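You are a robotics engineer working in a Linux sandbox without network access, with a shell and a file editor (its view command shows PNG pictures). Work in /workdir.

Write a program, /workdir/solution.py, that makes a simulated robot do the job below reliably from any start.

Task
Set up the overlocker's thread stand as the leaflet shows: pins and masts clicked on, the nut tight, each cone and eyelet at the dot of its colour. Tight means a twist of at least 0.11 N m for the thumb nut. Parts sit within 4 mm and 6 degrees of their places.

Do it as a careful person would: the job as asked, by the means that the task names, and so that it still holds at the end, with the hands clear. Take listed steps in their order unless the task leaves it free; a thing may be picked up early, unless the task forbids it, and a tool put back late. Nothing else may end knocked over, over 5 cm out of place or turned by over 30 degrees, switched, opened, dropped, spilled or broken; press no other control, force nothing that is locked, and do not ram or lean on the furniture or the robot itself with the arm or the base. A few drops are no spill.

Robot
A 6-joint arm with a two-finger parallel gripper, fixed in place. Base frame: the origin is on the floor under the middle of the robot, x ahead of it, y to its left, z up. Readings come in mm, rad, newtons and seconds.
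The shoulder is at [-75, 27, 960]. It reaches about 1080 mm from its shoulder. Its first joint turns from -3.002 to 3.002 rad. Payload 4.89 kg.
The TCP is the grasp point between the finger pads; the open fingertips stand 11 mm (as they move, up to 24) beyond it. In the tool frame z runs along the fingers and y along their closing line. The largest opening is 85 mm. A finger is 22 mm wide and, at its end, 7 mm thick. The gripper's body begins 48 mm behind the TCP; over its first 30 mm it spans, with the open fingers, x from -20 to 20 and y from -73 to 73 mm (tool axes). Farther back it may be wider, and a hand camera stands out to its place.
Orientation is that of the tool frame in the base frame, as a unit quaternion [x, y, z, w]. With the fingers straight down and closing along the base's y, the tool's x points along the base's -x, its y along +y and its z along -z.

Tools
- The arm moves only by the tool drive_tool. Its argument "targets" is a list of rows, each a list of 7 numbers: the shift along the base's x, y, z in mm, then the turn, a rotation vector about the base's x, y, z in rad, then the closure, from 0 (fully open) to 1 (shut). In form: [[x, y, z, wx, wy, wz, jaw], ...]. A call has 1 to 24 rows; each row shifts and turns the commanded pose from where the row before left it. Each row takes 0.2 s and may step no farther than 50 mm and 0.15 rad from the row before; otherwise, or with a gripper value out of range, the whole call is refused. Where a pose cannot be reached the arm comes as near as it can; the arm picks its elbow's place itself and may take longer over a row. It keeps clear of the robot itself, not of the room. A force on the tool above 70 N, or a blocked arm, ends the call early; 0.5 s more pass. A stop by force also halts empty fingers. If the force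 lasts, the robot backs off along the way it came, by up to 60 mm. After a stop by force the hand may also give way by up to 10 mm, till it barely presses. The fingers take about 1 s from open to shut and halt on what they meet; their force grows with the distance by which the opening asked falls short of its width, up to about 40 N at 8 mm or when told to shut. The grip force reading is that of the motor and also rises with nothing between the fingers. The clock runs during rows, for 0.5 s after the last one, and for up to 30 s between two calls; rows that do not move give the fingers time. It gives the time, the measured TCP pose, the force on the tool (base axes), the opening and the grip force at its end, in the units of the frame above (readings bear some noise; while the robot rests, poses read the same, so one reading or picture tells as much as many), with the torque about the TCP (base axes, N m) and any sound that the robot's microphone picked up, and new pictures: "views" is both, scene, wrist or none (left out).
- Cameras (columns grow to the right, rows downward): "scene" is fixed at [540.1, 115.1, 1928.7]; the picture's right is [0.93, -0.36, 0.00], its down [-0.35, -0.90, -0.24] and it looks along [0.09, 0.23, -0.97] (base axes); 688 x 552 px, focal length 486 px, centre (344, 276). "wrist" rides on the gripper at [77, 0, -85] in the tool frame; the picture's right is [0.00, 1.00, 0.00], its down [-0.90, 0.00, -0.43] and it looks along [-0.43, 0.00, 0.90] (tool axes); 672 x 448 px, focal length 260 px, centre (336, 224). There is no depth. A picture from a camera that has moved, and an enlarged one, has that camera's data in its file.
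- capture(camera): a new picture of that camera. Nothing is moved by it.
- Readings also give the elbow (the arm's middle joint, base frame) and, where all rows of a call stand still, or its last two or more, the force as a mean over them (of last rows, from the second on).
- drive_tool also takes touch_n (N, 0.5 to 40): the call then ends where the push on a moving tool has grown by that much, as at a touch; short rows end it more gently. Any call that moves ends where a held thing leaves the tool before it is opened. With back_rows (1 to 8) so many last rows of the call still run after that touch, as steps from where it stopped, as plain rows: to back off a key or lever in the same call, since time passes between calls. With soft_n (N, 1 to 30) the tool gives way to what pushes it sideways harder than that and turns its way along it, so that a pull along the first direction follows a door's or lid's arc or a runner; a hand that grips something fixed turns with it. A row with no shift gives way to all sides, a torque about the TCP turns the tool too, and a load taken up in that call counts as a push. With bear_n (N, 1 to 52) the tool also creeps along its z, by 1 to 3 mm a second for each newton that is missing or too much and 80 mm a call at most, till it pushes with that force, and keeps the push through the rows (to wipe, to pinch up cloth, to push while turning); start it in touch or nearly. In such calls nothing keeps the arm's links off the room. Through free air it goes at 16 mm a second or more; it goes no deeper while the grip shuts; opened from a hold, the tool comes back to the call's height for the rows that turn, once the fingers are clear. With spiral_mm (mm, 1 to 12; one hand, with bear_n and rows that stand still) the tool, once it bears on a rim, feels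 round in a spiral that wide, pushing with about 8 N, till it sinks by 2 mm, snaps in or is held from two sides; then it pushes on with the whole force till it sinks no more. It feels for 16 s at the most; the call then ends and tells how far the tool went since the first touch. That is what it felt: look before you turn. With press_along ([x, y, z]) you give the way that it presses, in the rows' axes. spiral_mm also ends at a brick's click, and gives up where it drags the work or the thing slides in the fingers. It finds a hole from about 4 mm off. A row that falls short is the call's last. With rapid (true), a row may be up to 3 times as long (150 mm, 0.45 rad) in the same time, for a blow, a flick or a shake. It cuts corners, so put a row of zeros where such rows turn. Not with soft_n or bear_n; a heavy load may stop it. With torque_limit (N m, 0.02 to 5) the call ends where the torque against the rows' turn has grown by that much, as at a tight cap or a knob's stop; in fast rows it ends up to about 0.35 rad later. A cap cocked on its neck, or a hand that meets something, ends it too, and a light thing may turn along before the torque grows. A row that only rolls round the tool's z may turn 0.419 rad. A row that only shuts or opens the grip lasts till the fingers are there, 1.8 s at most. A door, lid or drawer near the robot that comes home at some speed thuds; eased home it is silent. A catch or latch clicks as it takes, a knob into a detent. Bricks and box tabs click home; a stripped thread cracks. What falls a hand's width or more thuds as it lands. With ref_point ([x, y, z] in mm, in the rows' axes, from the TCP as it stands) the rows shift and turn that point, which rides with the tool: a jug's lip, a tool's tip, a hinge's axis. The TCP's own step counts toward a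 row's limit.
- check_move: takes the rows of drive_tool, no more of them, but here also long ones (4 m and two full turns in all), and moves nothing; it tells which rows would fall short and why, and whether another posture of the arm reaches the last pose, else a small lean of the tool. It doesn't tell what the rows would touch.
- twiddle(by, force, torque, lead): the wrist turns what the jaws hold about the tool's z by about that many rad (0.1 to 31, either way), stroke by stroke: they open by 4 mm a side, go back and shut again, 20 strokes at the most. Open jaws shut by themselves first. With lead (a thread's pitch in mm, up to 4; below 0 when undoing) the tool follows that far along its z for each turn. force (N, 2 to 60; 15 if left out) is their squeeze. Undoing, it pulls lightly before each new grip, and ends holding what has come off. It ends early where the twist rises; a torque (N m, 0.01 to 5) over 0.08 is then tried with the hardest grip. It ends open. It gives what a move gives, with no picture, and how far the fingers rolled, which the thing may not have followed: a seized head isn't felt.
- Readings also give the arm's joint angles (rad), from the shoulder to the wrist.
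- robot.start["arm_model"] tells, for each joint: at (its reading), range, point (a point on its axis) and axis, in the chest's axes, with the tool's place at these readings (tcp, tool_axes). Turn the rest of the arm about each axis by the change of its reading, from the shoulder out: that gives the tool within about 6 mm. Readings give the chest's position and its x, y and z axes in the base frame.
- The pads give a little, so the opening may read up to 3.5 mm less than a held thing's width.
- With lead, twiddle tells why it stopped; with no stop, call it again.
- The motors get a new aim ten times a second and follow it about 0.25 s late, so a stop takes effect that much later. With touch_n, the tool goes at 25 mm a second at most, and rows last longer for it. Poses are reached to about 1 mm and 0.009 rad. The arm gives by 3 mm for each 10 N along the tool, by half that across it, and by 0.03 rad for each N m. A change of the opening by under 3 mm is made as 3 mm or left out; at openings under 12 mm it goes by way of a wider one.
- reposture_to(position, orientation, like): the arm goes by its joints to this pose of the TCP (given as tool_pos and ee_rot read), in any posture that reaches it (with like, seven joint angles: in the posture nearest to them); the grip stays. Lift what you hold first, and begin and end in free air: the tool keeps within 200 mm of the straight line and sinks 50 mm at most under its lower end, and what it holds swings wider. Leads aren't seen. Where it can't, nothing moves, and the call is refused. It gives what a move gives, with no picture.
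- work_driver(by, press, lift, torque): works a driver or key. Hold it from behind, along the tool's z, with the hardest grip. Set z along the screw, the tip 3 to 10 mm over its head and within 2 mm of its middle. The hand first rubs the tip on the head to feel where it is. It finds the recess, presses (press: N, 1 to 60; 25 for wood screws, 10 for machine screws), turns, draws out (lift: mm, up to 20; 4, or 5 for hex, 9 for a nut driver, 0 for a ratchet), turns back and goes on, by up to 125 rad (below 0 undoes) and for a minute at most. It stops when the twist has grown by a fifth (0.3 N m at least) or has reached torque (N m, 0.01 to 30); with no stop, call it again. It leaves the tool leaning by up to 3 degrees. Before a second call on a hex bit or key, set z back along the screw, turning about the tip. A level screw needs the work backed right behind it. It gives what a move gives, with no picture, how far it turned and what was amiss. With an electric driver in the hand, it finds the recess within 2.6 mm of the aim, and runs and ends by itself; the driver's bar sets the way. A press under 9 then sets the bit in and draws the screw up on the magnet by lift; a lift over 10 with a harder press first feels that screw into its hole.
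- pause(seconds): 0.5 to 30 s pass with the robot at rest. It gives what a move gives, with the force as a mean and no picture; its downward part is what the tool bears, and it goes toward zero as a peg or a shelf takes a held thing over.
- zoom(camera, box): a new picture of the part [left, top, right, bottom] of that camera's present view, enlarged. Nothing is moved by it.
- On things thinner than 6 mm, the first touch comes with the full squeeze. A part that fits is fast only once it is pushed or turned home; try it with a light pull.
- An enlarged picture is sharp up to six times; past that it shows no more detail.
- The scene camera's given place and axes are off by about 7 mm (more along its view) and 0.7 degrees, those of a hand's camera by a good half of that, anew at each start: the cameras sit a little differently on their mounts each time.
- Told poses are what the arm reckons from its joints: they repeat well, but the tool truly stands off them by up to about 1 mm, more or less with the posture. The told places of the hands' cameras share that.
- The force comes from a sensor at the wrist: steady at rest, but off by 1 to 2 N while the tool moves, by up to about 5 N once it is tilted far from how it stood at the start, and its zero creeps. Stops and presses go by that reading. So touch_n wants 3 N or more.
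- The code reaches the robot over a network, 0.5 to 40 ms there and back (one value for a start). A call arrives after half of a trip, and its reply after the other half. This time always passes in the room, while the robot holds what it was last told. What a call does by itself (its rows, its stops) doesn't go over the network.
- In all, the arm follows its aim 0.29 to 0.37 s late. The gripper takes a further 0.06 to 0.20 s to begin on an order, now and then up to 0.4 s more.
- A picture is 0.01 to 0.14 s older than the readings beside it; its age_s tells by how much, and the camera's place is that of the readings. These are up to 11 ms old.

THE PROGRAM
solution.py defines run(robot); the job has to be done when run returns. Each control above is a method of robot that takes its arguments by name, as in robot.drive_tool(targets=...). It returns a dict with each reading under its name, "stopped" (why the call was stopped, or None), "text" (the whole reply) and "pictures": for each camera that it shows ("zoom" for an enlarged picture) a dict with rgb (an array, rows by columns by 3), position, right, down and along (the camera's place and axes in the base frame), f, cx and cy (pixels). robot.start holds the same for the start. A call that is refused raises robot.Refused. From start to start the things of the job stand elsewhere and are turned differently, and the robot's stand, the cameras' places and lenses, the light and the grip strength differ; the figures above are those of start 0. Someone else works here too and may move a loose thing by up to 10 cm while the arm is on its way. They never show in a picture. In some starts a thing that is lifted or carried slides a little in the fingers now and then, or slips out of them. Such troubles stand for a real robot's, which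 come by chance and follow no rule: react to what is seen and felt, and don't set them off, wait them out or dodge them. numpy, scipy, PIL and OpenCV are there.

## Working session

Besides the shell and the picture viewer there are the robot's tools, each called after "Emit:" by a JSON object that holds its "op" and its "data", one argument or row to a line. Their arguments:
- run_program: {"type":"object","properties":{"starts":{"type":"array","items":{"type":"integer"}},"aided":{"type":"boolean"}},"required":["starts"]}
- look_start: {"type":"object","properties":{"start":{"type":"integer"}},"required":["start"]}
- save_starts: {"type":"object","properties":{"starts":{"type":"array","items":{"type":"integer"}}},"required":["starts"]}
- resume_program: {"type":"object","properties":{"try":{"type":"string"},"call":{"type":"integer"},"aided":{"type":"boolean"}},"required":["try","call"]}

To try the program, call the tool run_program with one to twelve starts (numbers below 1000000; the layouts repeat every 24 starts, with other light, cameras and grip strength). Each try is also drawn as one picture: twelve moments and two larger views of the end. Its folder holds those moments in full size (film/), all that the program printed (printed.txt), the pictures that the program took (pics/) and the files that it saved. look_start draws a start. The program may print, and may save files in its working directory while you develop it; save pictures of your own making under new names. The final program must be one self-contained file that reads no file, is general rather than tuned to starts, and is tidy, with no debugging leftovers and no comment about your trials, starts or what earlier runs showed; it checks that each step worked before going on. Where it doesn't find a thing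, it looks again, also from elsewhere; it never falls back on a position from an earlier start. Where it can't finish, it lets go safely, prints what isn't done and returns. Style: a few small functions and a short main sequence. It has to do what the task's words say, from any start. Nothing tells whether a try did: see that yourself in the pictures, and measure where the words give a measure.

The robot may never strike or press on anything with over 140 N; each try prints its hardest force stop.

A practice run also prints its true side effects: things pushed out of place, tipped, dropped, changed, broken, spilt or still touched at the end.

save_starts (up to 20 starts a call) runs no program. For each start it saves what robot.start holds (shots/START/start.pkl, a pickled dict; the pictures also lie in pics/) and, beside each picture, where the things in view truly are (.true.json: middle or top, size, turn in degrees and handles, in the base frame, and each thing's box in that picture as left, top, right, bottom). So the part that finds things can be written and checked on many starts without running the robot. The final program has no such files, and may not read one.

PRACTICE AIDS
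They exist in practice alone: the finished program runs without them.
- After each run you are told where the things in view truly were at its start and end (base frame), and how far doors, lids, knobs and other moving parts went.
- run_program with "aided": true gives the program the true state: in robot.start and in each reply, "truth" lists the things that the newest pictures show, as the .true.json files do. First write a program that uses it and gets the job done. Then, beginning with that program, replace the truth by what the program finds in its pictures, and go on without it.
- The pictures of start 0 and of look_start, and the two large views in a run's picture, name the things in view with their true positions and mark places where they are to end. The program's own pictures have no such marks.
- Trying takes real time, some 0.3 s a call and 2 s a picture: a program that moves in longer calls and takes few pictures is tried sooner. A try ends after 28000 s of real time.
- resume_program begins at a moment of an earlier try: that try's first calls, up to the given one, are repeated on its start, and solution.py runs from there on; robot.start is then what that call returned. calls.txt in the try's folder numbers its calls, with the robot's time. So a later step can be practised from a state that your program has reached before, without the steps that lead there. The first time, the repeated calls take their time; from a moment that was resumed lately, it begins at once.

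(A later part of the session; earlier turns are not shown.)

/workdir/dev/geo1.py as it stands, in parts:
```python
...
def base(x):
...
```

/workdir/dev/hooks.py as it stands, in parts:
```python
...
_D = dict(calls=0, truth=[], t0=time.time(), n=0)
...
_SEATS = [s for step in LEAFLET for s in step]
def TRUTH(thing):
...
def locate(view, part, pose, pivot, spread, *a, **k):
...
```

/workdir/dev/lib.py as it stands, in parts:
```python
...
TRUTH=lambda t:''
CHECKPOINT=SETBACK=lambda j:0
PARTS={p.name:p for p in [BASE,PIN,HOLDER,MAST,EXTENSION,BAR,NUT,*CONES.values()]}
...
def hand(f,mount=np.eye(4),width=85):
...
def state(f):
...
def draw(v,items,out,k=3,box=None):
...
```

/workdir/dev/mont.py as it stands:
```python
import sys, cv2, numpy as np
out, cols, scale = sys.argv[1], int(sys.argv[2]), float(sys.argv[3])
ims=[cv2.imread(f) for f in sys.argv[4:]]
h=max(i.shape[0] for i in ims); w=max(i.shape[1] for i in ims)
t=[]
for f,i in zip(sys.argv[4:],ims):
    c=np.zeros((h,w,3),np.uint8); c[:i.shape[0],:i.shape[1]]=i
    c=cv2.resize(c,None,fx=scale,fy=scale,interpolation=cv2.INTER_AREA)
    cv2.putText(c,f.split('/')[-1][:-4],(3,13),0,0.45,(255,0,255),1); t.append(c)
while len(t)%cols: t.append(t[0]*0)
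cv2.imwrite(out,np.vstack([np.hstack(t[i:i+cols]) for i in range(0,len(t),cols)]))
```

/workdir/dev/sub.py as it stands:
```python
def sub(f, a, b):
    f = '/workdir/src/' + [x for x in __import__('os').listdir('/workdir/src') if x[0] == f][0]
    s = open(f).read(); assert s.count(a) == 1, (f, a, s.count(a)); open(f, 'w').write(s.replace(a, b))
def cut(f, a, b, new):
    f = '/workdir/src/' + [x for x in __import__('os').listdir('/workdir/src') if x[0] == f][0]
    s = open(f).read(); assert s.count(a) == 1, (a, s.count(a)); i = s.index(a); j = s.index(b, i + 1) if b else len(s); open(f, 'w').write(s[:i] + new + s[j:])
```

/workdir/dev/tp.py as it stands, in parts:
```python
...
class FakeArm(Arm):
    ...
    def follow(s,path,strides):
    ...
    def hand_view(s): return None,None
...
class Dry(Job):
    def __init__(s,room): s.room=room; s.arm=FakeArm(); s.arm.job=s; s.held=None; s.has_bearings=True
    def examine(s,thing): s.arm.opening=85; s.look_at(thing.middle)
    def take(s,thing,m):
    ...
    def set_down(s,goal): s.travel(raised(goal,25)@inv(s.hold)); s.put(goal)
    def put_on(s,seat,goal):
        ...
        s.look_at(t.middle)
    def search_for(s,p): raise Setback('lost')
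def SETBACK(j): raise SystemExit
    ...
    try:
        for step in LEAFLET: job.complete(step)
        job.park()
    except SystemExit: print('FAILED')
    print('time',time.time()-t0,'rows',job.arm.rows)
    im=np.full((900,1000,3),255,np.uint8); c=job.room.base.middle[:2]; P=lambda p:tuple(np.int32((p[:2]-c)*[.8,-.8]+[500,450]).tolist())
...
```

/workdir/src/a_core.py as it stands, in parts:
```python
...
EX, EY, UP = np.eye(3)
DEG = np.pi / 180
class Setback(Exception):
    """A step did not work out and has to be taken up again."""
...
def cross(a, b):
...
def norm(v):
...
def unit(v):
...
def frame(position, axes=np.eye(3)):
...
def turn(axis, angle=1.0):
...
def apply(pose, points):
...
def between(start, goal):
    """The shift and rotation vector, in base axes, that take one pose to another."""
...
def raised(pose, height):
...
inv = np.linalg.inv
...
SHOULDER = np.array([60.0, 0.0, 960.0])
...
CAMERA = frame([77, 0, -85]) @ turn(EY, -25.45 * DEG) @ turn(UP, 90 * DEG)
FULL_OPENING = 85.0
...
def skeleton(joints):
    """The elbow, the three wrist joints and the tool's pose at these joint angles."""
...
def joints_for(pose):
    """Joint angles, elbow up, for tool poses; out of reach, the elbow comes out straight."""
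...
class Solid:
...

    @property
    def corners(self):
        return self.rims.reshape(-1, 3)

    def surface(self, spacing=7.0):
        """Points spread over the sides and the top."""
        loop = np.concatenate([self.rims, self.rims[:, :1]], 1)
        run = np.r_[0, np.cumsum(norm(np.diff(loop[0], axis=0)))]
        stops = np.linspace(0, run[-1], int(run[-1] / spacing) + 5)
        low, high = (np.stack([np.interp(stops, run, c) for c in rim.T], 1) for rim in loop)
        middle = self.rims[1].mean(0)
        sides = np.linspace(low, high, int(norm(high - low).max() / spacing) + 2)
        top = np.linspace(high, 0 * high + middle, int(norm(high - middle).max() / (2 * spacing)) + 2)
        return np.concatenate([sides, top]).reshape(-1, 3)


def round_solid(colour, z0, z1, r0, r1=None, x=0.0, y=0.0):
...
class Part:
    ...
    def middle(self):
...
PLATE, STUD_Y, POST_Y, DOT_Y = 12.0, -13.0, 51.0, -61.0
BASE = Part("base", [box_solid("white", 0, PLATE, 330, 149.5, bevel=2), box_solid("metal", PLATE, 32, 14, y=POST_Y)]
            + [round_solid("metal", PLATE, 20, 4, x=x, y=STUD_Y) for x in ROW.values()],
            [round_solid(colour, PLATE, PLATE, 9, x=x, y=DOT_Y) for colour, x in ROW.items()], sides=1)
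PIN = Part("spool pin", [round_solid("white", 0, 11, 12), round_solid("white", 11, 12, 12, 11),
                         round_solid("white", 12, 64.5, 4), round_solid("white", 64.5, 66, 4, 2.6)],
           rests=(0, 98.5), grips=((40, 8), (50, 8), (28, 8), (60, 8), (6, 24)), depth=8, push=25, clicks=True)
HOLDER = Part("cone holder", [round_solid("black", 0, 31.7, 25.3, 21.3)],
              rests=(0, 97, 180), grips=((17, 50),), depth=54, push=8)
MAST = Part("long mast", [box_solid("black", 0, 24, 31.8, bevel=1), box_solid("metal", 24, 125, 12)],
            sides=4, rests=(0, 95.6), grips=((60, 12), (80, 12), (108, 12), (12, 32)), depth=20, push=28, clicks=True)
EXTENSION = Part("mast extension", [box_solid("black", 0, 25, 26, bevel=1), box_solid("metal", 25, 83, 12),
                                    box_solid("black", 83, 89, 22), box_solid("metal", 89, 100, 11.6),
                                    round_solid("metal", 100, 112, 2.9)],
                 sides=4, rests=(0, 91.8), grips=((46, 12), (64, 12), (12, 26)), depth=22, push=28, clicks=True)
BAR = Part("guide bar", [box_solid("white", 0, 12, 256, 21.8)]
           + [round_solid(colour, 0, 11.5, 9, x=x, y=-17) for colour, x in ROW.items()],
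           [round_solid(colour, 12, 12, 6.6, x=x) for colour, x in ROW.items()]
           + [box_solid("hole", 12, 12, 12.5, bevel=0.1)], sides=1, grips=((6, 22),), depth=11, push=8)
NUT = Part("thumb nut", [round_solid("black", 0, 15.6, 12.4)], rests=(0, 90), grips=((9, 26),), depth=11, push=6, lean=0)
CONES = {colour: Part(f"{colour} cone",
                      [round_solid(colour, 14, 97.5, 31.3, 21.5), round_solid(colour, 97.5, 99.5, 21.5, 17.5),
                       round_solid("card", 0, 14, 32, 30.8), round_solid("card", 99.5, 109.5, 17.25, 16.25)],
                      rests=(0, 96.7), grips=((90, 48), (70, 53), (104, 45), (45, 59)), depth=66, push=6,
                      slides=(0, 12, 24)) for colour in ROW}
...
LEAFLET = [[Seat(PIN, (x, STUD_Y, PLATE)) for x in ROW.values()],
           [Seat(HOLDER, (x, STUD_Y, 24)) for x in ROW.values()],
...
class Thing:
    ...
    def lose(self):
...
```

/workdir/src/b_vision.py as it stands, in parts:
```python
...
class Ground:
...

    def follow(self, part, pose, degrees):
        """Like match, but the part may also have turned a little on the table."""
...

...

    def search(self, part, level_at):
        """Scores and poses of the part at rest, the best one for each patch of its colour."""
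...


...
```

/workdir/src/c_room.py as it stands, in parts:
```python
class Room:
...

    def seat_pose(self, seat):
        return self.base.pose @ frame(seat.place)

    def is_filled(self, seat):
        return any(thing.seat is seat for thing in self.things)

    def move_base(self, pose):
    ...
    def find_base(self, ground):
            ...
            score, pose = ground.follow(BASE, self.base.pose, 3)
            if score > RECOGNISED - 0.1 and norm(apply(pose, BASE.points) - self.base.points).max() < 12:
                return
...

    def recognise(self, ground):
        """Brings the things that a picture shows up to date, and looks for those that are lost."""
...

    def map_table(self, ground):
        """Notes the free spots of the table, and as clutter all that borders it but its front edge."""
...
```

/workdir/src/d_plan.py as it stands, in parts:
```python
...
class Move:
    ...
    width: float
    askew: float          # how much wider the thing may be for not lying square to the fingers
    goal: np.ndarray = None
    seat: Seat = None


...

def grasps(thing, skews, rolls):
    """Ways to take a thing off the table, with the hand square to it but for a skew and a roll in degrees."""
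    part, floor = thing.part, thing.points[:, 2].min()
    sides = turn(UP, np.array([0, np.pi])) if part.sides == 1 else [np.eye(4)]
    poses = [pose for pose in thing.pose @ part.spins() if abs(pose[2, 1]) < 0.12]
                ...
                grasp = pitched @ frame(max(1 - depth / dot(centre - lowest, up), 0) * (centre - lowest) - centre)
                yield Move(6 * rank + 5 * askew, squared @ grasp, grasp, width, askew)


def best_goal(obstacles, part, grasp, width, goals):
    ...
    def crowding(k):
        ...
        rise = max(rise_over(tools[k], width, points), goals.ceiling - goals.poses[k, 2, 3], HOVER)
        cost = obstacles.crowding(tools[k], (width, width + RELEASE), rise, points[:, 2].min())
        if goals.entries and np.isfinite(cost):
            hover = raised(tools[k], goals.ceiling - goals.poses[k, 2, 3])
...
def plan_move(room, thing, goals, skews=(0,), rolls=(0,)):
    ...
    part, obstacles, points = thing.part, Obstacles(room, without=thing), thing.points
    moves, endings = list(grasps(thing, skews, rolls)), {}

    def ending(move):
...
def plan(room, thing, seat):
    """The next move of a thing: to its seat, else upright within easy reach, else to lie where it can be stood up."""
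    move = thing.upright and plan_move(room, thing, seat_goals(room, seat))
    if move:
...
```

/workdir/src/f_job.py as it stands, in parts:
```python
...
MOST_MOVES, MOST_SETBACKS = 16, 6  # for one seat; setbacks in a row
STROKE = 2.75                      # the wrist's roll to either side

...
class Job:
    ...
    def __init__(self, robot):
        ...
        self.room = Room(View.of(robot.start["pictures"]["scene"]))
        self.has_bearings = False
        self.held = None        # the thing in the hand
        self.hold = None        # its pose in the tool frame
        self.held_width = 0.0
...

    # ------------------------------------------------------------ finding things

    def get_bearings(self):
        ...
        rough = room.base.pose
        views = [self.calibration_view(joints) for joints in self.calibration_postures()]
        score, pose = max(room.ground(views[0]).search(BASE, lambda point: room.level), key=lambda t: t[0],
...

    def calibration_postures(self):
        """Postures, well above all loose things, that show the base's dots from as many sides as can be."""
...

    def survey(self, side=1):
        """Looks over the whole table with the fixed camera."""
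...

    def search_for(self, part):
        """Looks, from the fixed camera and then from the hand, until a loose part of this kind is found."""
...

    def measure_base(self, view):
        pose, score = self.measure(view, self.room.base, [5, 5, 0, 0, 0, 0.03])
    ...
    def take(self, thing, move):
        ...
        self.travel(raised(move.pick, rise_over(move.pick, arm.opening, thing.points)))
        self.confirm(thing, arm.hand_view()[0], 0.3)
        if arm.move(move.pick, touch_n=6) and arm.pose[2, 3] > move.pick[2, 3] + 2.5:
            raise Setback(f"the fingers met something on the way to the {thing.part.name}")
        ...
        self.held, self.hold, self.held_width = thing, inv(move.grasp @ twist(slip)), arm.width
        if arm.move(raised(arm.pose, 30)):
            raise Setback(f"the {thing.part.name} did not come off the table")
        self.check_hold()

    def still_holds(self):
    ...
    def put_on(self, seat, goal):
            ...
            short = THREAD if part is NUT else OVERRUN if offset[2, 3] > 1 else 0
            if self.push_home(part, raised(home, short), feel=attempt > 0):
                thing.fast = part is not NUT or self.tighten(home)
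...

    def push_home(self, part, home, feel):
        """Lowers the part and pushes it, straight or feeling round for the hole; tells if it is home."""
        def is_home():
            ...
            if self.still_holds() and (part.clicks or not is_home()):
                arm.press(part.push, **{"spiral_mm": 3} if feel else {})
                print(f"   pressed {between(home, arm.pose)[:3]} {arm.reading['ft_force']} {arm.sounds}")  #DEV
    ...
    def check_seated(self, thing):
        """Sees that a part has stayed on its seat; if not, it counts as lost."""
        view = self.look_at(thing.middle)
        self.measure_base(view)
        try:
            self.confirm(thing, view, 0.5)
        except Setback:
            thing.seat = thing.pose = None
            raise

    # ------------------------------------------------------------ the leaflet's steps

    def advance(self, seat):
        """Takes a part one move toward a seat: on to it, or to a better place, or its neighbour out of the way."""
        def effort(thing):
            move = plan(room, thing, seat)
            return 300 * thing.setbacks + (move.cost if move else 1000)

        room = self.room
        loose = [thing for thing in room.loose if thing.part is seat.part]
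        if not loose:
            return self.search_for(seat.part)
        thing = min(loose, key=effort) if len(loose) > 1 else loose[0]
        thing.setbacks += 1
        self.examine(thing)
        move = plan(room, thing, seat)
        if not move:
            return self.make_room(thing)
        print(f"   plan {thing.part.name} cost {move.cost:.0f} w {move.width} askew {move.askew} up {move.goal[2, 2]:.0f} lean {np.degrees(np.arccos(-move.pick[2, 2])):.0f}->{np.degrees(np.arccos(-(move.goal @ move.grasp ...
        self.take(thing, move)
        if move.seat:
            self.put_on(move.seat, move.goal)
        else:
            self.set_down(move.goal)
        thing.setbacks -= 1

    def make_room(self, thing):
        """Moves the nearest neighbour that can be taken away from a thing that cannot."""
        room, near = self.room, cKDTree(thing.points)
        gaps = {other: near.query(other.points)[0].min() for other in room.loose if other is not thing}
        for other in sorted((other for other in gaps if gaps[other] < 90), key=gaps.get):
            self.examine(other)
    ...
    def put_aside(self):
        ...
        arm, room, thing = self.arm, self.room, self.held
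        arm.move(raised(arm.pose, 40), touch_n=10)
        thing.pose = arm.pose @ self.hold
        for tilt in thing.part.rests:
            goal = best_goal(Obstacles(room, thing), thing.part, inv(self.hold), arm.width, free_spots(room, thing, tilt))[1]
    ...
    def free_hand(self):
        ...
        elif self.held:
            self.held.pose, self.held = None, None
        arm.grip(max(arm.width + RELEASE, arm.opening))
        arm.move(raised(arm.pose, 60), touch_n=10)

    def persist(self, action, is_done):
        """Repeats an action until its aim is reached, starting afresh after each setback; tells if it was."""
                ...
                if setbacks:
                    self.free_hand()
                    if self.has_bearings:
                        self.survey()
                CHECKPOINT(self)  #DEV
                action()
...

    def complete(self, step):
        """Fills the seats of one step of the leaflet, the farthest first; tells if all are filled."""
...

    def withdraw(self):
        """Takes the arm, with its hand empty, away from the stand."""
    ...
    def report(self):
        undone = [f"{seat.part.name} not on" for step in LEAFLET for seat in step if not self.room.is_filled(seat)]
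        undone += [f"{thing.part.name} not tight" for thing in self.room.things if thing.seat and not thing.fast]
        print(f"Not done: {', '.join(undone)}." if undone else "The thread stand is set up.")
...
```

```bash
cd /workdir && python3 - <<'E'
exec(open('dev/sub.py').read())
cut('a','''    @property
    def upright(self):''',None,'''    @property
    def slant(self):
        """The angle of its axis to the vertical, in degrees."""
        return np.arccos(np.clip(self.pose[2, 2], -1, 1)) / DEG

    @property
    def tilt(self):
        """The nearest tilt at which it can rest."""
        return min(self.part.rests, key=lambda tilt: abs(tilt - self.slant))

    @property
    def upright(self):
        return self.slant < 25


''')
sub('c','''    def seat_pose(self, seat):''','''    @property
    def lost(self):
        return [thing for thing in self.things if thing.pose is None]

    @property
    def open_seats(self):
        """The open seats of the leaflet's first unfinished step, the farthest from the shoulder first."""
        filled = [thing.seat for thing in self.things]
        seats = next(filter(None, ([seat for seat in step if seat not in filled] for step in LEAFLET)), [])
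        return sorted(seats, key=lambda seat: -seat.place[0] * self.outward)

    def seat_pose(self, seat):''')
sub('c','''    def is_filled(self, seat):
        return any(thing.seat is seat for thing in self.things)
''','''    def is_topmost(self, thing):
        """Tells if no later part has been put on over a seated one."""
        later = self.things[self.things.index(thing) + 1:]
        return not any(other.seat and other.part is not thing.part and other.seat.place[:2] == thing.seat.place[:2]
                       for other in later)

    def is_astray(self, thing):
        """Tells if a loose thing is anywhere but at rest on the bare table."""
        points = thing.points
        return (self.off_plate(points).min() < 8 or abs(points[:, 2].min() - self.level) > 1.5
                or abs(thing.slant - thing.tilt) > 1)
''')
sub('c',"        return sorted(seats, key=lambda seat: -seat.place[0] * self.outward)",
"""        outward = (self.base.pose[:3, 3] - SHOULDER) @ self.base.pose[:3, 0]
        return sorted(seats, key=lambda seat: -seat.place[0] * outward)""")
sub('c',"self.base.points).max() < 12:","self.base.points).max() < 7:")
cut('c','''    def recognise(self, ground):''','''    def map_table(''','''    def track(self, ground):
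        """Brings the things that a picture shows up to date, and takes them out of it."""
        if ground.share_seen(self.base) > 0.8:
            self.find_base(ground)
        for thing in sorted(self.known, key=lambda thing: (thing is not self.base, -thing.points[:, 2].max())):
            if thing in self.loose and not self.is_astray(thing) and ground.share_seen(thing) > 0.85:
                score, pose = ground.follow(thing.part, thing.pose, 6)
                print(f"   follow {thing.part.name} {score:.2f} {pose[:2, 3] - thing.pose[:2, 3]}") if score < .68 else 0  #DEV
                if score < GONE:
                    thing.lose()
                    continue
                if score > RECOGNISED:
                    thing.pose = pose
            ground.explain(thing)

    def recognise(self, ground):
        """Tracks the known things in a picture, and looks in it for lost ones that are at rest."""
        self.track(ground)
        for kinds in (CONES.values(), [BAR, HOLDER], [MAST, EXTENSION, NUT], [PIN]):
            found = [(score, pose, part) for part in kinds if any(thing.part is part for thing in self.lost)
                     for score, pose in ground.search(part, self.level_at)]
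            for _, pose, part in sorted(found, key=lambda t: -t[0] - t[2].radius / 400):
                thing = next((thing for thing in self.lost if thing.part is part), None)
                if thing and ground.share_seen(Thing(part, pose)) > 0.6 and ground.match(part, pose, 3)[0] > RECOGNISED:
                    thing.pose = pose
                    print(f"   found {part.name} {_:.2f} {thing.middle} {pose[2, 2]:.1f} {TRUTH(thing)}")  #DEV
                    ground.explain(thing)

    def seek(self, grounds, target):
        """Looks in several pictures at once for lost things round a point, however they may lie."""
        span, heights = np.arange(-300, 300, 5), np.arange(self.level + 8, max(target[2] + 30, self.level + 130), 8)
        places = np.stack(np.meshgrid(target[0] + span, target[1] + span, heights), -1).reshape(-1, len(heights), 3)
        places = places[cKDTree(self.spots[:, :2]).query(places[:, 0, :2])[0] < 100]
        for thing in sorted(self.lost, key=lambda thing: -thing.part.radius):
            fits = [fit_any_way(grounds, thing.part, place) for place in sightings(grounds, thing.part.anchor, places)]
            print(f"      fits {thing.part.name} {[np.array([g.match(thing.part, p, 2)[0] for g in grounds]) for _, p in fits]}")  #DEV
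            for _, pose in sorted(fits, key=lambda t: -t[0]):
                if np.sort([ground.match(thing.part, pose, 2)[0] for ground in grounds])[-2:].mean() > RECOGNISED - 0.05:
                    thing.pose = pose
                    print(f"   sought {thing.part.name} {_:.2f} {thing.middle} slant {thing.slant:.0f} {TRUTH(thing)}")  #DEV
                    self.settle(thing)
                    print(f"   settled {thing.middle} slant {thing.slant:.0f} astray {self.is_astray(thing)} seat {bool(thing.seat)} {TRUTH(thing)}")  #DEV
                    for ground in grounds:
                        ground.explain(thing)
                    break

    def settle(self, thing):
        """Rounds a measured pose off to one of rest, or to an open seat that the thing has slid on to by itself."""
        error, pivot = (thing.tilt - thing.slant) * DEG, frame(thing.middle)
        if abs(error) * thing.part.radius < 4:
            thing.pose = pivot @ turn(unit(cross(UP, thing.pose[:3, 2])), error) @ inv(pivot) @ thing.pose
        height = (thing.points[:, 2] - self.level_at(thing.points)).min()
        if abs(height) < 5:
            thing.pose = raised(thing.pose, -height)
        for seat in self.open_seats:
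            slides_on = seat.part is thing.part and (seat.part is HOLDER or seat.covered)
            if slides_on and thing.slant < 1 and norm((self.seat_pose(seat) - thing.pose)[:3, 3]) < 5:
                thing.seat, thing.pose = seat, self.seat_pose(seat)

''')
# ---- plan
sub('d','''    askew: float          # how much wider the thing may be for not lying square to the fingers
''','''    askew: float          # how much wider the thing may be for not lying square to the fingers
    floor: float          # the level that the fingertips may come down to
''')
cut('d','def grasps(thing, skews, rolls):','    sides = turn(','''def grasps(thing, floor, skews, rolls):
    """Ways to take a thing from over a floor, with the hand square to it but for a skew and a roll in degrees."""
    part = thing.part
''')
sub('d',"squared @ grasp, grasp, width, askew)","squared @ grasp, grasp, width, askew, floor)")
sub('d',"    moves, endings = list(grasps(thing, skews, rolls)), {}\n",'''    floors = {points[:, 2].min()}
    if room.off_plate(points).min() < 30:
        floors.add(max(*floors, room.level + PLATE))
    moves, endings = [move for floor in floors for move in grasps(thing, floor, skews, rolls)], {}
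''')
sub('d',"rise, points[:, 2].min())\n        return cost if np.isinf(cost)","rise, move.floor)\n        return cost if np.isinf(cost)")
sub('d',"move = thing.upright and plan_move(","move = thing.upright and not room.is_astray(thing) and plan_move(")
# ---- job
sub('f',"        self.has_bearings = False\n","        self.has_bearings = False\n        self.missing = set()    # the things that the last search did not find\n")
sub('f',"views = [self.calibration_view(joints) for joints in self.calibration_postures()]",
        "views = self.look_round(apply(rough, np.array([0, DOT_Y / 2, PLATE]))[0], 6)")
cut('f','    def calibration_postures(self):','    def survey(','')
sub('f','''    # ------------------------------------------------------------ finding things
''','''    def look_round(self, target, count):
        """Views of a point from as many sides as can be, keeping well above things that are not known."""
        poses = viewpoints(target, (0, 22, -22), (280, 330, 400))
        joints, obstacles = joints_for(poses), Obstacles(self.room)
        costs = posture_cost(joints) + 30 * (norm((poses @ CAMERA)[:, :3, 3] - target) > 350)
        fit = [k for k in np.argsort(costs)[:np.isfinite(costs).sum()]
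               if poses[k, 2, 3] > self.room.level + 185 and obstacles.clearance(joints[k], FULL_OPENING) > ROOMY - 1]
        if len(fit) < count:
            raise Setback("a place cannot be looked at")
        fit, chosen, views = fit[:max(16, (costs[fit] < 25).sum())], fit[:1], []
        while len(chosen) < count:
            chosen.append(max(fit, key=lambda k: norm((joints[chosen] - joints[k]) * [0, 1, 1, 3, 3, 1]).min()))
        for k in chosen[:1] + sorted(chosen[1:], key=lambda k: joints[k, 5]):
            self.travel_to_joints(joints[k], margin=120)
            views.append(self.arm.hand_view()[0])
        return views

    # ------------------------------------------------------------ finding things
''')
cut('f','    def search_for(self, part):','    def measure_base(','''    def scrutinise(self, target, doubtful=None):
        """Looks from several sides at a point: for lost things, a doubtful one, and parts that have left their seats."""
        room, views = self.room, self.look_round(target, 4)
        LOOKED(self, views, target, doubtful)  #DEV
        if doubtful:
            doubtful.lose()
        grounds = [room.ground(view) for view in views]
        for ground in grounds:
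            room.track(ground)
        room.seek(grounds, target)
        for thing in reversed(room.things):
            if thing.seat and room.is_topmost(thing):
                scores = [self.measure(view, thing, [5, 5, 0, 0, 0, 0])[1] for view in views
                          if self.unhidden(view, thing).shows(view.project(thing.points)).mean() > 0.7]
                print(f"      on seat {thing.part.name} {np.array(scores)}")  #DEV
                if len(scores) > 1 and max(scores) < 0.4:
                    thing.lose()

    def search(self, part):
        """Looks for the lost things: with the fixed camera, where they were last, and then all over the table."""
        room = self.room
        self.survey(side=-1)
        places = [thing.trace for thing in room.lost if thing.trace is not None] + [room.base.middle]
        places += sorted(room.spots, key=lambda spot: norm(spot - places[0]))
        while room.lost and places:
            with suppress(Setback):
                self.scrutinise(places[0])
            places = [place for place in places if norm(place - places[0]) > (280 if place[2] == room.level else 100)]
        self.missing = set(room.lost)
        if not any(thing.part is part for thing in room.loose) and any(thing.part is part for thing in room.lost):
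            raise Setback(f"no {part.name} is to be seen")

    def unhidden(self, view, thing):
        """A view without what stands in front of a thing."""
        depth = view.local(thing.middle)[2] + 10
        others = [other for other in self.room.known if other not in (thing, self.room.base)
                  and (thing.part is BASE or view.local(other.middle)[2] < depth)]
        return view.without([shape for other in others for shape in other.shapes])

    def measure(self, view, thing, spread):
        """Fits a thing's outline to a view; returns pose and score."""
        return locate(self.unhidden(view, thing), thing.part, thing.pose, frame(thing.middle), spread)

    def examine(self, thing):
        """Measures a loose thing from near by, and its neighbours with it."""
        room = self.room
        if room.is_astray(thing) or thing.setbacks > 2:
            self.scrutinise(thing.middle, thing)
        for _ in range(3):
            if thing.pose is None:
                raise Setback(f"the {thing.part.name} is not where it was")
            if thing.seat or room.is_astray(thing):
                return
            expected = thing.middle
            view = self.look_at(expected)
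            room.recognise(room.ground(view))
            if thing.pose is not None and norm(thing.middle - expected) < 40:
                turns = thing.part.sides or not thing.upright
                thing.pose, score = self.measure(view, thing, [4, 4, 0, 0, 0, 0.1 * bool(turns)])
                print(f"   examine {thing.part.name} {score:.2f} {thing.middle} moved {thing.middle - expected} {TRUTH(thing)}")  #DEV
                if score > 0.4:
                    return
        raise Setback(f"the {thing.part.name} cannot be made out")

    def shows(self, view, thing, least):
        """Tells if a view shows a thing where it is thought to be."""
        pose, score = self.measure(view, thing, [6, 6, 0, 0, 0, 0])
        print(f"   confirm {thing.part.name} {score:.2f} {between(thing.pose, pose)[:2]} {TRUTH(thing)}")  #DEV
        return score > least and norm(between(thing.pose, pose)) < 4

''')
sub('f','''        self.confirm(thing, arm.hand_view()[0], 0.3)
''','''        if not self.shows(arm.hand_view()[0], thing, 0.3):
            raise Setback(f"the {thing.part.name} is not where it should be")
''')
sub('f','''        if arm.move(raised(arm.pose, 30)):
            raise Setback(f"the {thing.part.name} did not come off the table")
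        self.check_hold()
''','''        if self.lift():
            raise Setback(f"the {thing.part.name} did not come up")
        self.check_hold()

    def lift(self):
        """Raises the thing in the hand until it is clear of all others; returns why it was stopped, if it was."""
        arm, obstacles = self.arm, Obstacles(self.room, self.held)
        tools = raised(arm.pose, np.arange(30, 130, 10))
        gaps = [obstacles.clearance(joints, arm.width, load=(self.held.part, self.hold)) for joints in joints_for(tools)]
        return arm.move(tools[np.argmax(np.minimum(gaps, 8))], touch_n=10)
''')
sub('f',"if self.push_home(part, raised(home, short), feel=attempt > 0):","if self.push_home(part, raised(home, short), rim=home[2, 3] + drop - 4 if attempt else np.inf):")
sub('f','''    def push_home(self, part, home, feel):
        """Lowers the part and pushes it, straight or feeling round for the hole; tells if it is home."""''','''    def push_home(self, part, home, rim):
        """Lowers the part and pushes it, feeling round for the hole if it stops above rim; tells if it is home."""''')
sub('f','{"spiral_mm": 3} if feel else {}','{"spiral_mm": 3} if touch > rim else {}')
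cut('f','''        view = self.look_at(thing.middle)
        self.measure_base(view)''','''    def make_room(''','''        view = self.look_at(thing.middle)
        self.measure_base(view)
        if not self.shows(view, thing, 0.5):
            self.scrutinise(thing.middle)
        if not thing.seat:
            raise Setback(f"the {thing.part.name} did not stay on its seat")
        self.room.recognise(self.room.ground(view))

    # ------------------------------------------------------------ the leaflet's steps

    def advance(self, seat):
        """Makes one move toward filling a seat: puts its part on or in a better place, or clears the way."""
        def effort(thing):
            if room.is_astray(thing):
                return 400 * thing.setbacks - 1000
            move = plan(room, thing, seat)
            return 300 * thing.setbacks + (move.cost if move else 1000)

        room = self.room
        if set(room.lost) - self.missing or not any(thing.part is seat.part for thing in room.loose):
            return self.search(seat.part)
        things = [thing for thing in room.loose if thing.part is seat.part or room.is_astray(thing)]
        thing = min(things, key=effort) if len(things) > 1 else things[0]
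        thing.setbacks += 1
        self.examine(thing)
        if thing.seat or not (thing.part is seat.part or room.is_astray(thing)):
            return
        move = plan(room, thing, seat)
        if not move:
            return self.make_room(thing)
        print(f"   plan {thing.part.name} cost {move.cost:.0f} w {move.width} askew {move.askew} up {move.goal[2, 2]:.0f} seat {bool(move.seat)} lean {np.degrees(np.arccos(-move.pick[2, 2] * .99999)):.0f}->{np.degrees(np.arccos(-(move.goal @ move.grasp)[2, 2] * .99999)):.0f} q {joints_for(move.pick)} -> {joints_for(move.goal @ move.grasp)}")  #DEV
        self.take(thing, move)
        if move.seat:
            self.put_on(move.seat, move.goal)
        else:
            self.set_down(move.goal)
        thing.setbacks = 0

''')
sub('f',"        arm.move(raised(arm.pose, 40), touch_n=10)\n        thing.pose = arm.pose @ self.hold\n","        self.lift()\n        thing.pose = arm.pose @ self.hold\n")
sub('f',"            self.held.pose, self.held = None, None\n","            self.held.pose = arm.pose @ self.hold\n            self.held.lose()\n            self.held = None\n")
sub('f','''    def persist(self''','''    def recover(self, setbacks):
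        """Frees the hand and takes stock, with a close look at the stand if the trouble was there or has come back."""
        place = self.arm.pose[:3, 3]
        self.free_hand()
        if self.has_bearings:
            if setbacks > 1 or self.room.off_plate(place) < 80:
                with suppress(Setback):
                    self.scrutinise(self.room.base.middle)
            self.survey()

    def persist(self''')
sub('f','''                    self.free_hand()
                    if self.has_bearings:
                        self.survey()
''','''                    self.recover(setbacks)
                    if is_done():
                        break
''')
cut('f','    def complete(self, step):','    def withdraw(','''    def fill(self, seat):
        """Works on a seat for as long as it is the next one; tells if the work may go on."""
        return self.persist(partial(self.advance, seat), lambda: self.room.open_seats[:1] != [seat])

''')
sub('f','''        undone = [f"{seat.part.name} not on" for step in LEAFLET for seat in step if not self.room.is_filled(seat)]
''','''        undone = [f"{thing.part.name} not on" for thing in self.room.things if not thing.seat]
''')
sub('f','''        for step in LEAFLET:
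            if not job.complete(step):
                break
''','''        for _ in range(MOST_SEATINGS):
            if not job.room.open_seats or not job.fill(job.room.open_seats[0]):
                break
''')
sub('f',"STROKE = 2.75 ","MOST_SEATINGS = 26                 # for the sixteen parts, some of which may have to go on again\nSTROKE = 2.75 ")
E
cat >> dev/hooks.py <<'E'
def _room_state(r):
    return dict(room={k: v for k, v in vars(r).items() if k not in ('things', 'base')}, base=r.base.pose, things=[(t.part.name, t.pose, _SEATS.index(t.seat) if t.seat else None) for t in r.things])
def LOOKED(job, views, target, doubtful):
    print(f"   look round {target} call {_D['calls']}")
    pickle.dump(dict(_room_state(job.room), views=[(np.uint8(v.rgb), v.hidden, v.pose, v.f, v.centre) for v in views], target=target, doubtful=doubtful and job.room.things.index(doubtful), truth=_D['truth']), open(f"look{_D['calls']}.pkl", 'wb'))
E
sed -i 's/^CHECKPOINT=SETBACK=lambda j:0/CHECKPOINT=SETBACK=LOOKED=lambda *j:0/' dev/lib.py
python3 - <<'E'
s=open('/workdir/dev/tp.py').read()
s=s.replace("for step in LEAFLET: job.complete(step)","while job.room.open_seats and job.fill(job.room.open_seats[0]): pass").replace("s.held=None; s.has_bearings=True","s.held=None; s.has_bearings=True; s.missing=set()").replace("def search_for(","def search(")
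open('/workdir/dev/tp.py','w').write(s)
E
cat > dev/x2.py <<'E'
exec(open('/workdir/dev/lib.py').read())
r,st=state('runs/025_start3/state446.pkl')
for t in r.things: print(t.part.name, None if t.pose is None else t.middle, bool(t.seat))
vs=[hand(f'runs/025_start3/pics/{n}_wrist.png',st['mount'])[0] for n in ('437','497','499')]
print([v.pose[:3,3] for v in vs])
for t in r.things:
    if t.pose is not None and norm(t.middle[:2]-[766,640])<70 : t.lose()
print([t.part.name for t in r.lost])
t0=time.time(); gs=[r.ground(v) for v in vs]
for g in gs: r.track(g)
lost=r.lost; r.seek(gs,r.base.middle); print(time.time()-t0)
for k,v in enumerate(vs): draw(v,[(t.part,t.pose) for t in lost if t.pose is not None],f'pics/d{k}.png',box=True)
E
python3 dev/x2.py && python3 dev/mont.py pics/m.png 3 1 pics/d0.png pics/d1.png pics/d2.png
```

```text
spool pin [712.92 605.86 785.11] True
spool pin [607.01 491.32 785.11] True
spool pin [765.87 663.13 785.11] True
spool pin [659.96 548.59 785.11] True
cone holder [804.69 568.55 755.96] False
cone holder None False
cone holder [686.32 330.29 755.96] False
cone holder [780.2  626.87 767.96] False
long mast [819.6  324.   752.18] False
mast extension [911.73 188.94 796.11] False
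guide bar [438.19 375.6  746.11] False
thumb nut [966.37 145.84 747.91] False
yellow cone [638.25 798.32 794.86] False
green cone [440.51 616.51 794.86] False
red cone [532.83 724.7  794.86] False
blue cone [434.62 840.16 794.86] False
[array([717.18, 574.76, 959.42]), array([704.33, 559.26, 947.5 ]), array([699.95, 552.07, 946.44])]
['spool pin', 'spool pin', 'cone holder', 'cone holder']
      sighting white [791.89 646.05 780.11] 0.40
      sighting white [881.89 536.05 748.11] 0.36
      sighting white [736.89 626.05 780.11] 0.35
      sighting white [956.89 626.05 764.11] 0.34
      fits spool pin [array([0.38, 0.43, 0.4 ]), array([0.51, 0.54, 0.57]), array([0.47, 0.54, 0.52]), array([0.45, 0.46, 0.47])]
   sought spool pin 0.54 [892.09 513.93 754.73] slant 86 
   settled [892.09 513.93 754.38] slant 86 astray True seat False 
      sighting white [791.89 646.05 780.11] 0.40
      sighting white [736.89 626.05 780.11] 0.35
      sighting white [956.89 626.05 764.11] 0.34
      sighting white [901.89 611.05 804.11] 0.33
      fits spool pin [array([0.38, 0.43, 0.4 ]), array([0.47, 0.54, 0.52]), array([0.45, 0.46, 0.47]), array([0.44, 0.45, 0.44])]
      sighting black [776.89 611.05 748.11] 0.47
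      sighting black [761.89 601.05 796.11] 0.46
      sighting black [771.89 676.05 772.11] 0.45
      sighting black [756.89 646.05 812.11] 0.44
      fits cone holder [array([0.57, 0.6 , 0.6 ]), array([0.55, 0.59, 0.59]), array([0.7 , 0.71, 0.71]), array([0.68, 0.68, 0.69])]
   sought cone holder 0.70 [767.4  666.23 763.45] slant 2 
   settled [767.4  666.23 767.96] slant 0 astray True seat False 
      sighting black [776.89 616.05 748.11] 0.55
      sighting black [761.89 601.05 796.11] 0.54
      sighting black [741.89 591.05 836.11] 0.46
      fits cone holder [array([0.54, 0.56, 0.58]), array([0.53, 0.54, 0.56]), array([0.51, 0.56, 0.57])]
   sought cone holder 0.56 [779.87 615.46 764.34] slant 15 
   settled [779.87 615.46 764.34] slant 15 astray True seat False 
45.93594241142273
```

```bash
cd /workdir && python3 - <<'E'
exec(open('dev/sub.py').read())
sub('c','''                if np.sort([ground.match(thing.part, pose, 2)[0] for ground in grounds])[-2:].mean() > RECOGNISED - 0.05:
''','''                if np.sort([ground.support(Thing(thing.part, pose)) for ground in grounds])[-3:].mean() > RECOGNISED:
''')
sub('c',"[g.match(thing.part, p, 2)[0] for g in grounds]","[g.support(Thing(thing.part, p)) for g in grounds]")
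sub('c',"query(places[:, 0, :2])[0] < 100]","query(places[:, 0, :2])[0] < 80]")
sub('b','''    def follow(self, part''','''    def support(self, thing):
        """The score of a thing where it is, making up in part for what is hidden of it."""
        return 0.25 + (self.match(thing.part, thing.pose, 2)[0] - 0.25) / max(self.share_seen(thing), 0.6)

    def follow(self, part''')
E
cat > dev/inject.py <<'E'

# ---- practice only: let go of parts on the last stretch to their seats
P_DROP, REAL_CAP = 0.45, 3400
_approach, _follow, _checkpoint = Job.approach, Arm.follow, CHECKPOINT
def approach(self, seat, hover):
    rng = _D.setdefault('rng', np.random.default_rng(int(abs(self.room.base.pose[0, 3]) * 100)))
    if seat not in _D.setdefault('dropped', []):
        _D['dropped'].append(seat)
        if rng.random() < P_DROP * (0.6 if seat.part in (PIN, HOLDER) else 1.2): _D['drop'] = rng.uniform(15, 130)
    return _approach(self, seat, hover)
def follow(self, path, strides):
    back = _D.pop('drop', None)
    if back is None: return _follow(self, path, strides)
    p = skeleton(path)[-1][:, :3, 3]; left = np.cumsum(norm(np.diff(p, axis=0))[::-1])[::-1]
    n = max(int((left > back).sum()), 2)
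    _follow(self, path[:n], strides[:n])
    self.grip(self.width + 10); self.grip(0)
    print(f"   INJECTED drop {back:.0f} mm before the seat at {self.pose[:3, 3]}")
    raise Setback('injected')
Job.approach, Arm.follow = approach, follow
def CHECKPOINT(job):
    _checkpoint(job)
    if time.time() - _D['t0'] > REAL_CAP: raise SystemExit
E
(timeout 550 python3 dev/tp.py 2 > /tmp/tp1.txt 2>&1 &  timeout 550 python3 dev/tp.py 8 > /tmp/tp3.txt 2>&1; wait); grep -v route /tmp/tp1.txt | cut -c1-150 | tail -32; grep -v route /tmp/tp3.txt | cut -c1-150 | tail -32; python3 build.py dev sb 25 extra dev/inject.py
```

```text
   found long mast 0.76 [1008.69  265.36  752.07] -0.1 
   found thumb nut 0.88 [921.38 159.98 747.8 ] 1.0 
   found spool pin 0.79 [403.52 447.33 748.62] -0.1 
   found spool pin 0.79 [324.79 532.68 748.62] -0.1 
   found spool pin 0.75 [325.63 747.89 748.62] -0.1 
   found spool pin 0.72 [232.32 763.71 748.62] -0.1 
survey 21.479631900787354
== start 2 2460 966
   plan spool pin cost 283 w 8 askew 0.0 up 1 seat False lean 44->55 q [0.92 0.77 2.28 3.81 1.65 0.08] -> [ 1.18  1.27  0.52  0.91  2.02 -0.35]
   plan spool pin cost 1 w 8 askew 0.0 up 1 seat True lean 5->5 q [1.01 0.65 1.71 2.45 1.57 0.05] -> [ 0.69  1.17  0.64  1.89  1.56 -0.13]
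   plan spool pin cost 283 w 8 askew 0.0 up 1 seat False lean 49->50 q [0.92 0.92 1.59 2.75 0.75 1.9 ] -> [1.21 0.85 2.01 3.72 1.69 0.1 ]
   plan spool pin cost 0 w 8 askew 0.0 up 1 seat True lean 0->0 q [1.16 0.73 1.51 2.25 1.57 0.11] -> [0.68 0.99 0.98 1.97 1.57 0.12]
   plan spool pin cost 287 w 8 askew 0.0 up 1 seat False lean 49->50 q [0.66 0.95 1.18 1.28 1.54 0.02] -> [ 0.99  0.82  2.14  3.83  1.52 -0.04]
   plan spool pin cost 0 w 8 askew 0.0 up 1 seat True lean 0->0 q [ 1.01  0.67  1.64  2.31  1.57 -0.04] -> [0.66 0.81 1.34 2.14 1.57 0.11]
   plan spool pin cost 325 w 8 askew 0.0 up 1 seat False lean 24->75 q [ 1.02  1.28  0.44  1.31  1.47 -2.91] -> [0.57 0.83 1.71 1.71 0.4  0.7 ]
   plan spool pin cost 0 w 8 askew 0.0 up 1 seat True lean 0->0 q [0.99 0.63 1.7  2.34 1.57 0.12] -> [0.65 0.66 1.62 2.28 1.57 0.09]
   plan cone holder cost 1 w 50 askew 0.0 up 1 seat True lean 5->5 q [ 0.25  1.04  1.    2.13  1.57 -0.01] -> [ 0.69  1.19  0.64  1.91  1.56 -0.13]
   plan cone holder cost 0 w 50 askew 0.0 up 1 seat True lean 0->0 q [ 0.22  0.82  1.44  2.25  1.57 -0.04] -> [0.68 1.   0.99 1.99 1.57 0.12]
   plan cone holder cost 0 w 50 askew 0.0 up 1 seat True lean 0->0 q [0.36 1.04 0.97 2.02 1.57 0.1 ] -> [0.66 0.82 1.34 2.17 1.57 0.11]
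   plan cone holder cost 0 w 50 askew 0.0 up 1 seat True lean 0->0 q [0.12 0.96 1.15 2.11 1.57 0.12] -> [0.65 0.68 1.63 2.31 1.57 0.09]
   plan long mast cost 430 w 12 askew 6.0 up -0 seat False lean 26->26 q [0.18 1.35 0.49 2.26 1.73 0.35] -> [0.34 0.86 1.54 2.83 1.71 0.31]
   plan long mast cost 277 w 12 askew 0.0 up 1 seat False lean 46->50 q [0.38 0.95 1.67 3.38 1.84 0.27] -> [ 0.5   1.21  0.59  1.16  2.21 -0.68]
   plan long mast cost 7 w 12 askew 0.0 up 1 seat True lean 0->0 q [0.28 0.74 1.37 2.11 1.57 0.46] -> [ 0.59  0.85  1.14  1.99  1.57 -0.23]
   plan mast extension cost 65 w 26 askew 0.0 up 1 seat True lean 35->35 q [0.28 1.14 0.96 2.38 2.12 1.07] -> [ 0.54  0.67  1.66  2.92  1.41 -0.23]
   plan guide bar cost 34 w 22 askew 0.0 up 1 seat True lean 0->0 q [ 0.1   0.66  1.74  2.4   1.57 -2.01] -> [ 0.59  0.75  0.97  1.72  1.57 -0.23]
   plan thumb nut cost 234 w 26 askew 0.0 up 1 seat False lean 20->20 q [0.12 1.13 0.86 2.13 1.89 1.14] -> [0.12 0.74 1.76 2.84 1.61 0.11]
   plan thumb nut cost 7 w 26 askew 0.0 up 1 seat True lean 0->0 q [0.1  0.78 1.5  2.28 1.57 0.1 ] -> [ 0.59  0.74  0.95  1.7   1.57 -0.23]
   plan yellow cone cost 17 w 48 askew 0.0 up 1 seat True lean 25->25 q [ 0.98  1.29  0.45  2.17  1.54 -0.06] -> [0.8  1.17 0.59 1.89 1.99 1.27]
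   plan green cone cost 16 w 48 askew 0.0 up 1 seat True lean 20->20 q [0.92 0.69 1.6  2.64 1.62 0.13] -> [0.77 0.88 1.15 2.23 1.86 0.97]
   plan red cone cost 16 w 48 askew 0.0 up 1 seat True lean 20->20 q [0.88 1.08 0.83 2.26 1.6  0.09] -> [0.76 0.72 1.46 2.38 1.86 0.96]
   plan blue cone cost 16 w 48 askew 0.0 up 1 seat True lean 20->20 q [1.19 1.   0.99 2.34 1.62 0.13] -> [0.75 0.57 1.73 2.5  1.86 0.95]
time 86.65219306945801 rows 991
   found mast extension 0.84 [ 380.48 -619.    796.  ] 1.0 
   found long mast 0.79 [ 272.1  -684.54  752.07] -0.1 
   found thumb nut 0.90 [ 230.73 -569.31  747.8 ] 1.0 
   found spool pin 0.83 [ 475.45 -207.19  748.62] -0.1 
   found spool pin 0.81 [746.59  29.2  748.62] -0.1 
   found spool pin 0.79 [714.83 -89.17 748.62] -0.1 
   found spool pin 0.76 [649.77 -34.12 748.62] -0.1 
survey 22.826967000961304
== start 8 2280 1086
   plan spool pin cost 282 w 8 askew 0.0 up 1 seat False lean 49->50 q [ 0.04  0.88  1.9   3.48  2.1  -2.6 ] -> [-0.22  0.83  2.06  3.76  1.41 -0.14]
   plan spool pin cost 0 w 8 askew 0.0 up 1 seat True lean 0->0 q [-0.15  0.73  1.53  2.25  1.57  0.11] -> [-0.71  0.63  1.67  2.3   1.57  0.11]
   plan spool pin cost 287 w 8 askew 0.0 up 1 seat False lean 49->50 q [-0.55  0.79  2.34  3.78  0.98  2.51] -> [-0.22  0.83  2.06  3.76  1.41 -0.14]
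   plan spool pin cost 0 w 8 askew 0.0 up 1 seat True lean 0->0 q [-0.15  0.73  1.53  2.25  1.57  0.11] -> [-0.84  0.6   1.73  2.33  1.57 -0.02]
   plan spool pin cost 294 w 8 askew 0.0 up 1 seat False lean 44->55 q [-0.95  0.61  1.84  1.75  1.25  0.36] -> [-0.27  0.84  2.32  3.96  2.18  0.52]
   plan spool pin cost 0 w 8 askew 0.0 up 1 seat True lean 0->0 q [-0.56  0.44  2.06  2.5   1.57 -0.03] -> [-0.96  0.58  1.77  2.34  1.57  0.12]
   plan spool pin cost 364 w 8 askew 0.0 up -0 seat False lean 2->2 q [-0.34  0.69  1.67  2.36  1.6   1.75] -> [-0.27  0.66  1.75  2.43  1.56 -0.26]
   plan spool pin cost 280 w 8 askew 0.0 up 1 seat False lean 44->55 q [-0.21  1.07  0.91  1.23  1.71 -0.15] -> [-0.26  0.88  2.15  3.98  1.65  0.05]
   plan spool pin cost 0 w 8 askew 0.0 up 1 seat True lean 0->0 q [-0.29  0.65  1.67  2.32  1.57  0.06] -> [-1.09  0.58  1.77  2.34  1.57 -0.01]
   plan cone holder cost 0 w 50 askew 0.0 up 1 seat True lean 0->0 q [-1.37  0.59  1.88  2.47  1.57 -0.06] -> [-0.71  0.65  1.67  2.33  1.57 -0.42]
   plan cone holder cost 1 w 50 askew 0.0 up 1 seat True lean 0->0 q [-0.95  0.42  2.23  2.64  1.57  0.09] -> [-0.84  0.62  1.74  2.36  1.57  0.77]
   plan cone holder cost 1 w 50 askew 0.0 up 1 seat True lean 0->0 q [-1.21  0.97  1.12  2.09  1.57  0.09] -> [-0.96  0.6   1.77  2.37  1.57  0.64]
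   plan cone holder cost 1 w 50 askew 0.0 up 1 seat True lean 5->5 q [-1.4   1.09  0.91  2.08  1.56 -0.09] -> [-1.07  0.59  1.83  2.49  1.62  0.53]
   plan long mast cost 281 w 12 askew 0.0 up 1 seat False lean 31->65 q [-1.59  0.91  1.22  1.76  1.18 -2.37] -> [-1.8   0.93  1.94  3.65  0.63  2.45]
   plan long mast cost 7 w 12 askew 0.0 up 1 seat True lean 0->0 q [-1.48  0.69  1.46  2.15  1.57  0.78] -> [-0.89  0.64  1.51  2.16  1.57 -0.07]
   plan mast extension cost 65 w 26 askew 0.0 up 1 seat True lean 35->35 q [-1.41  0.75  1.94  3.2   1.22 -0.55] -> [-0.91  0.52  1.95  3.08  1.52 -0.
   plan guide bar cost 35 w 22 askew 0.0 up 1 seat True lean 0->0 q [-1.44  0.35  2.34  2.68  1.57  1.  ] -> [-0.89  0.51  1.37  1.88  1.57 -1.64]
   plan thumb nut cost 7 w 26 askew 0.0 up 1 seat True lean 0->0 q [-1.51  0.59  1.88  2.47  1.57  0.06] -> [-0.89  0.5   1.35  1.85  1.57  0.45]
   plan yellow cone cost 10 w 48 askew 0.0 up 1 seat True lean 20->20 q [-0.36  1.    1.    2.35  1.54 -0.09] -> [-0.7   0.5   1.9   2.76  1.61  0.11]
   plan green cone cost 15 w 48 askew 0.0 up 1 seat True lean 20->20 q [-0.49  0.52  1.93  2.8   1.58  0.03] -> [-0.92  0.46  1.96  2.71  1.37 -0.59]
   plan red cone cost 16 w 48 askew 0.0 up 1 seat True lean 20->20 q [-0.47  0.87  1.25  2.47  1.59  0.05] -> [-1.06  0.44  1.98  2.68  1.33 -0.73]
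   plan blue cone cost 16 w 48 askew 0.0 up 1 seat True lean 20->20 q [-0.32  0.72  1.55  2.62  1.55 -0.05] -> [-1.2   0.44  1.97  2.63  1.3  -0.87]
time 115.95760440826416 rows 1085
1910 lines
```

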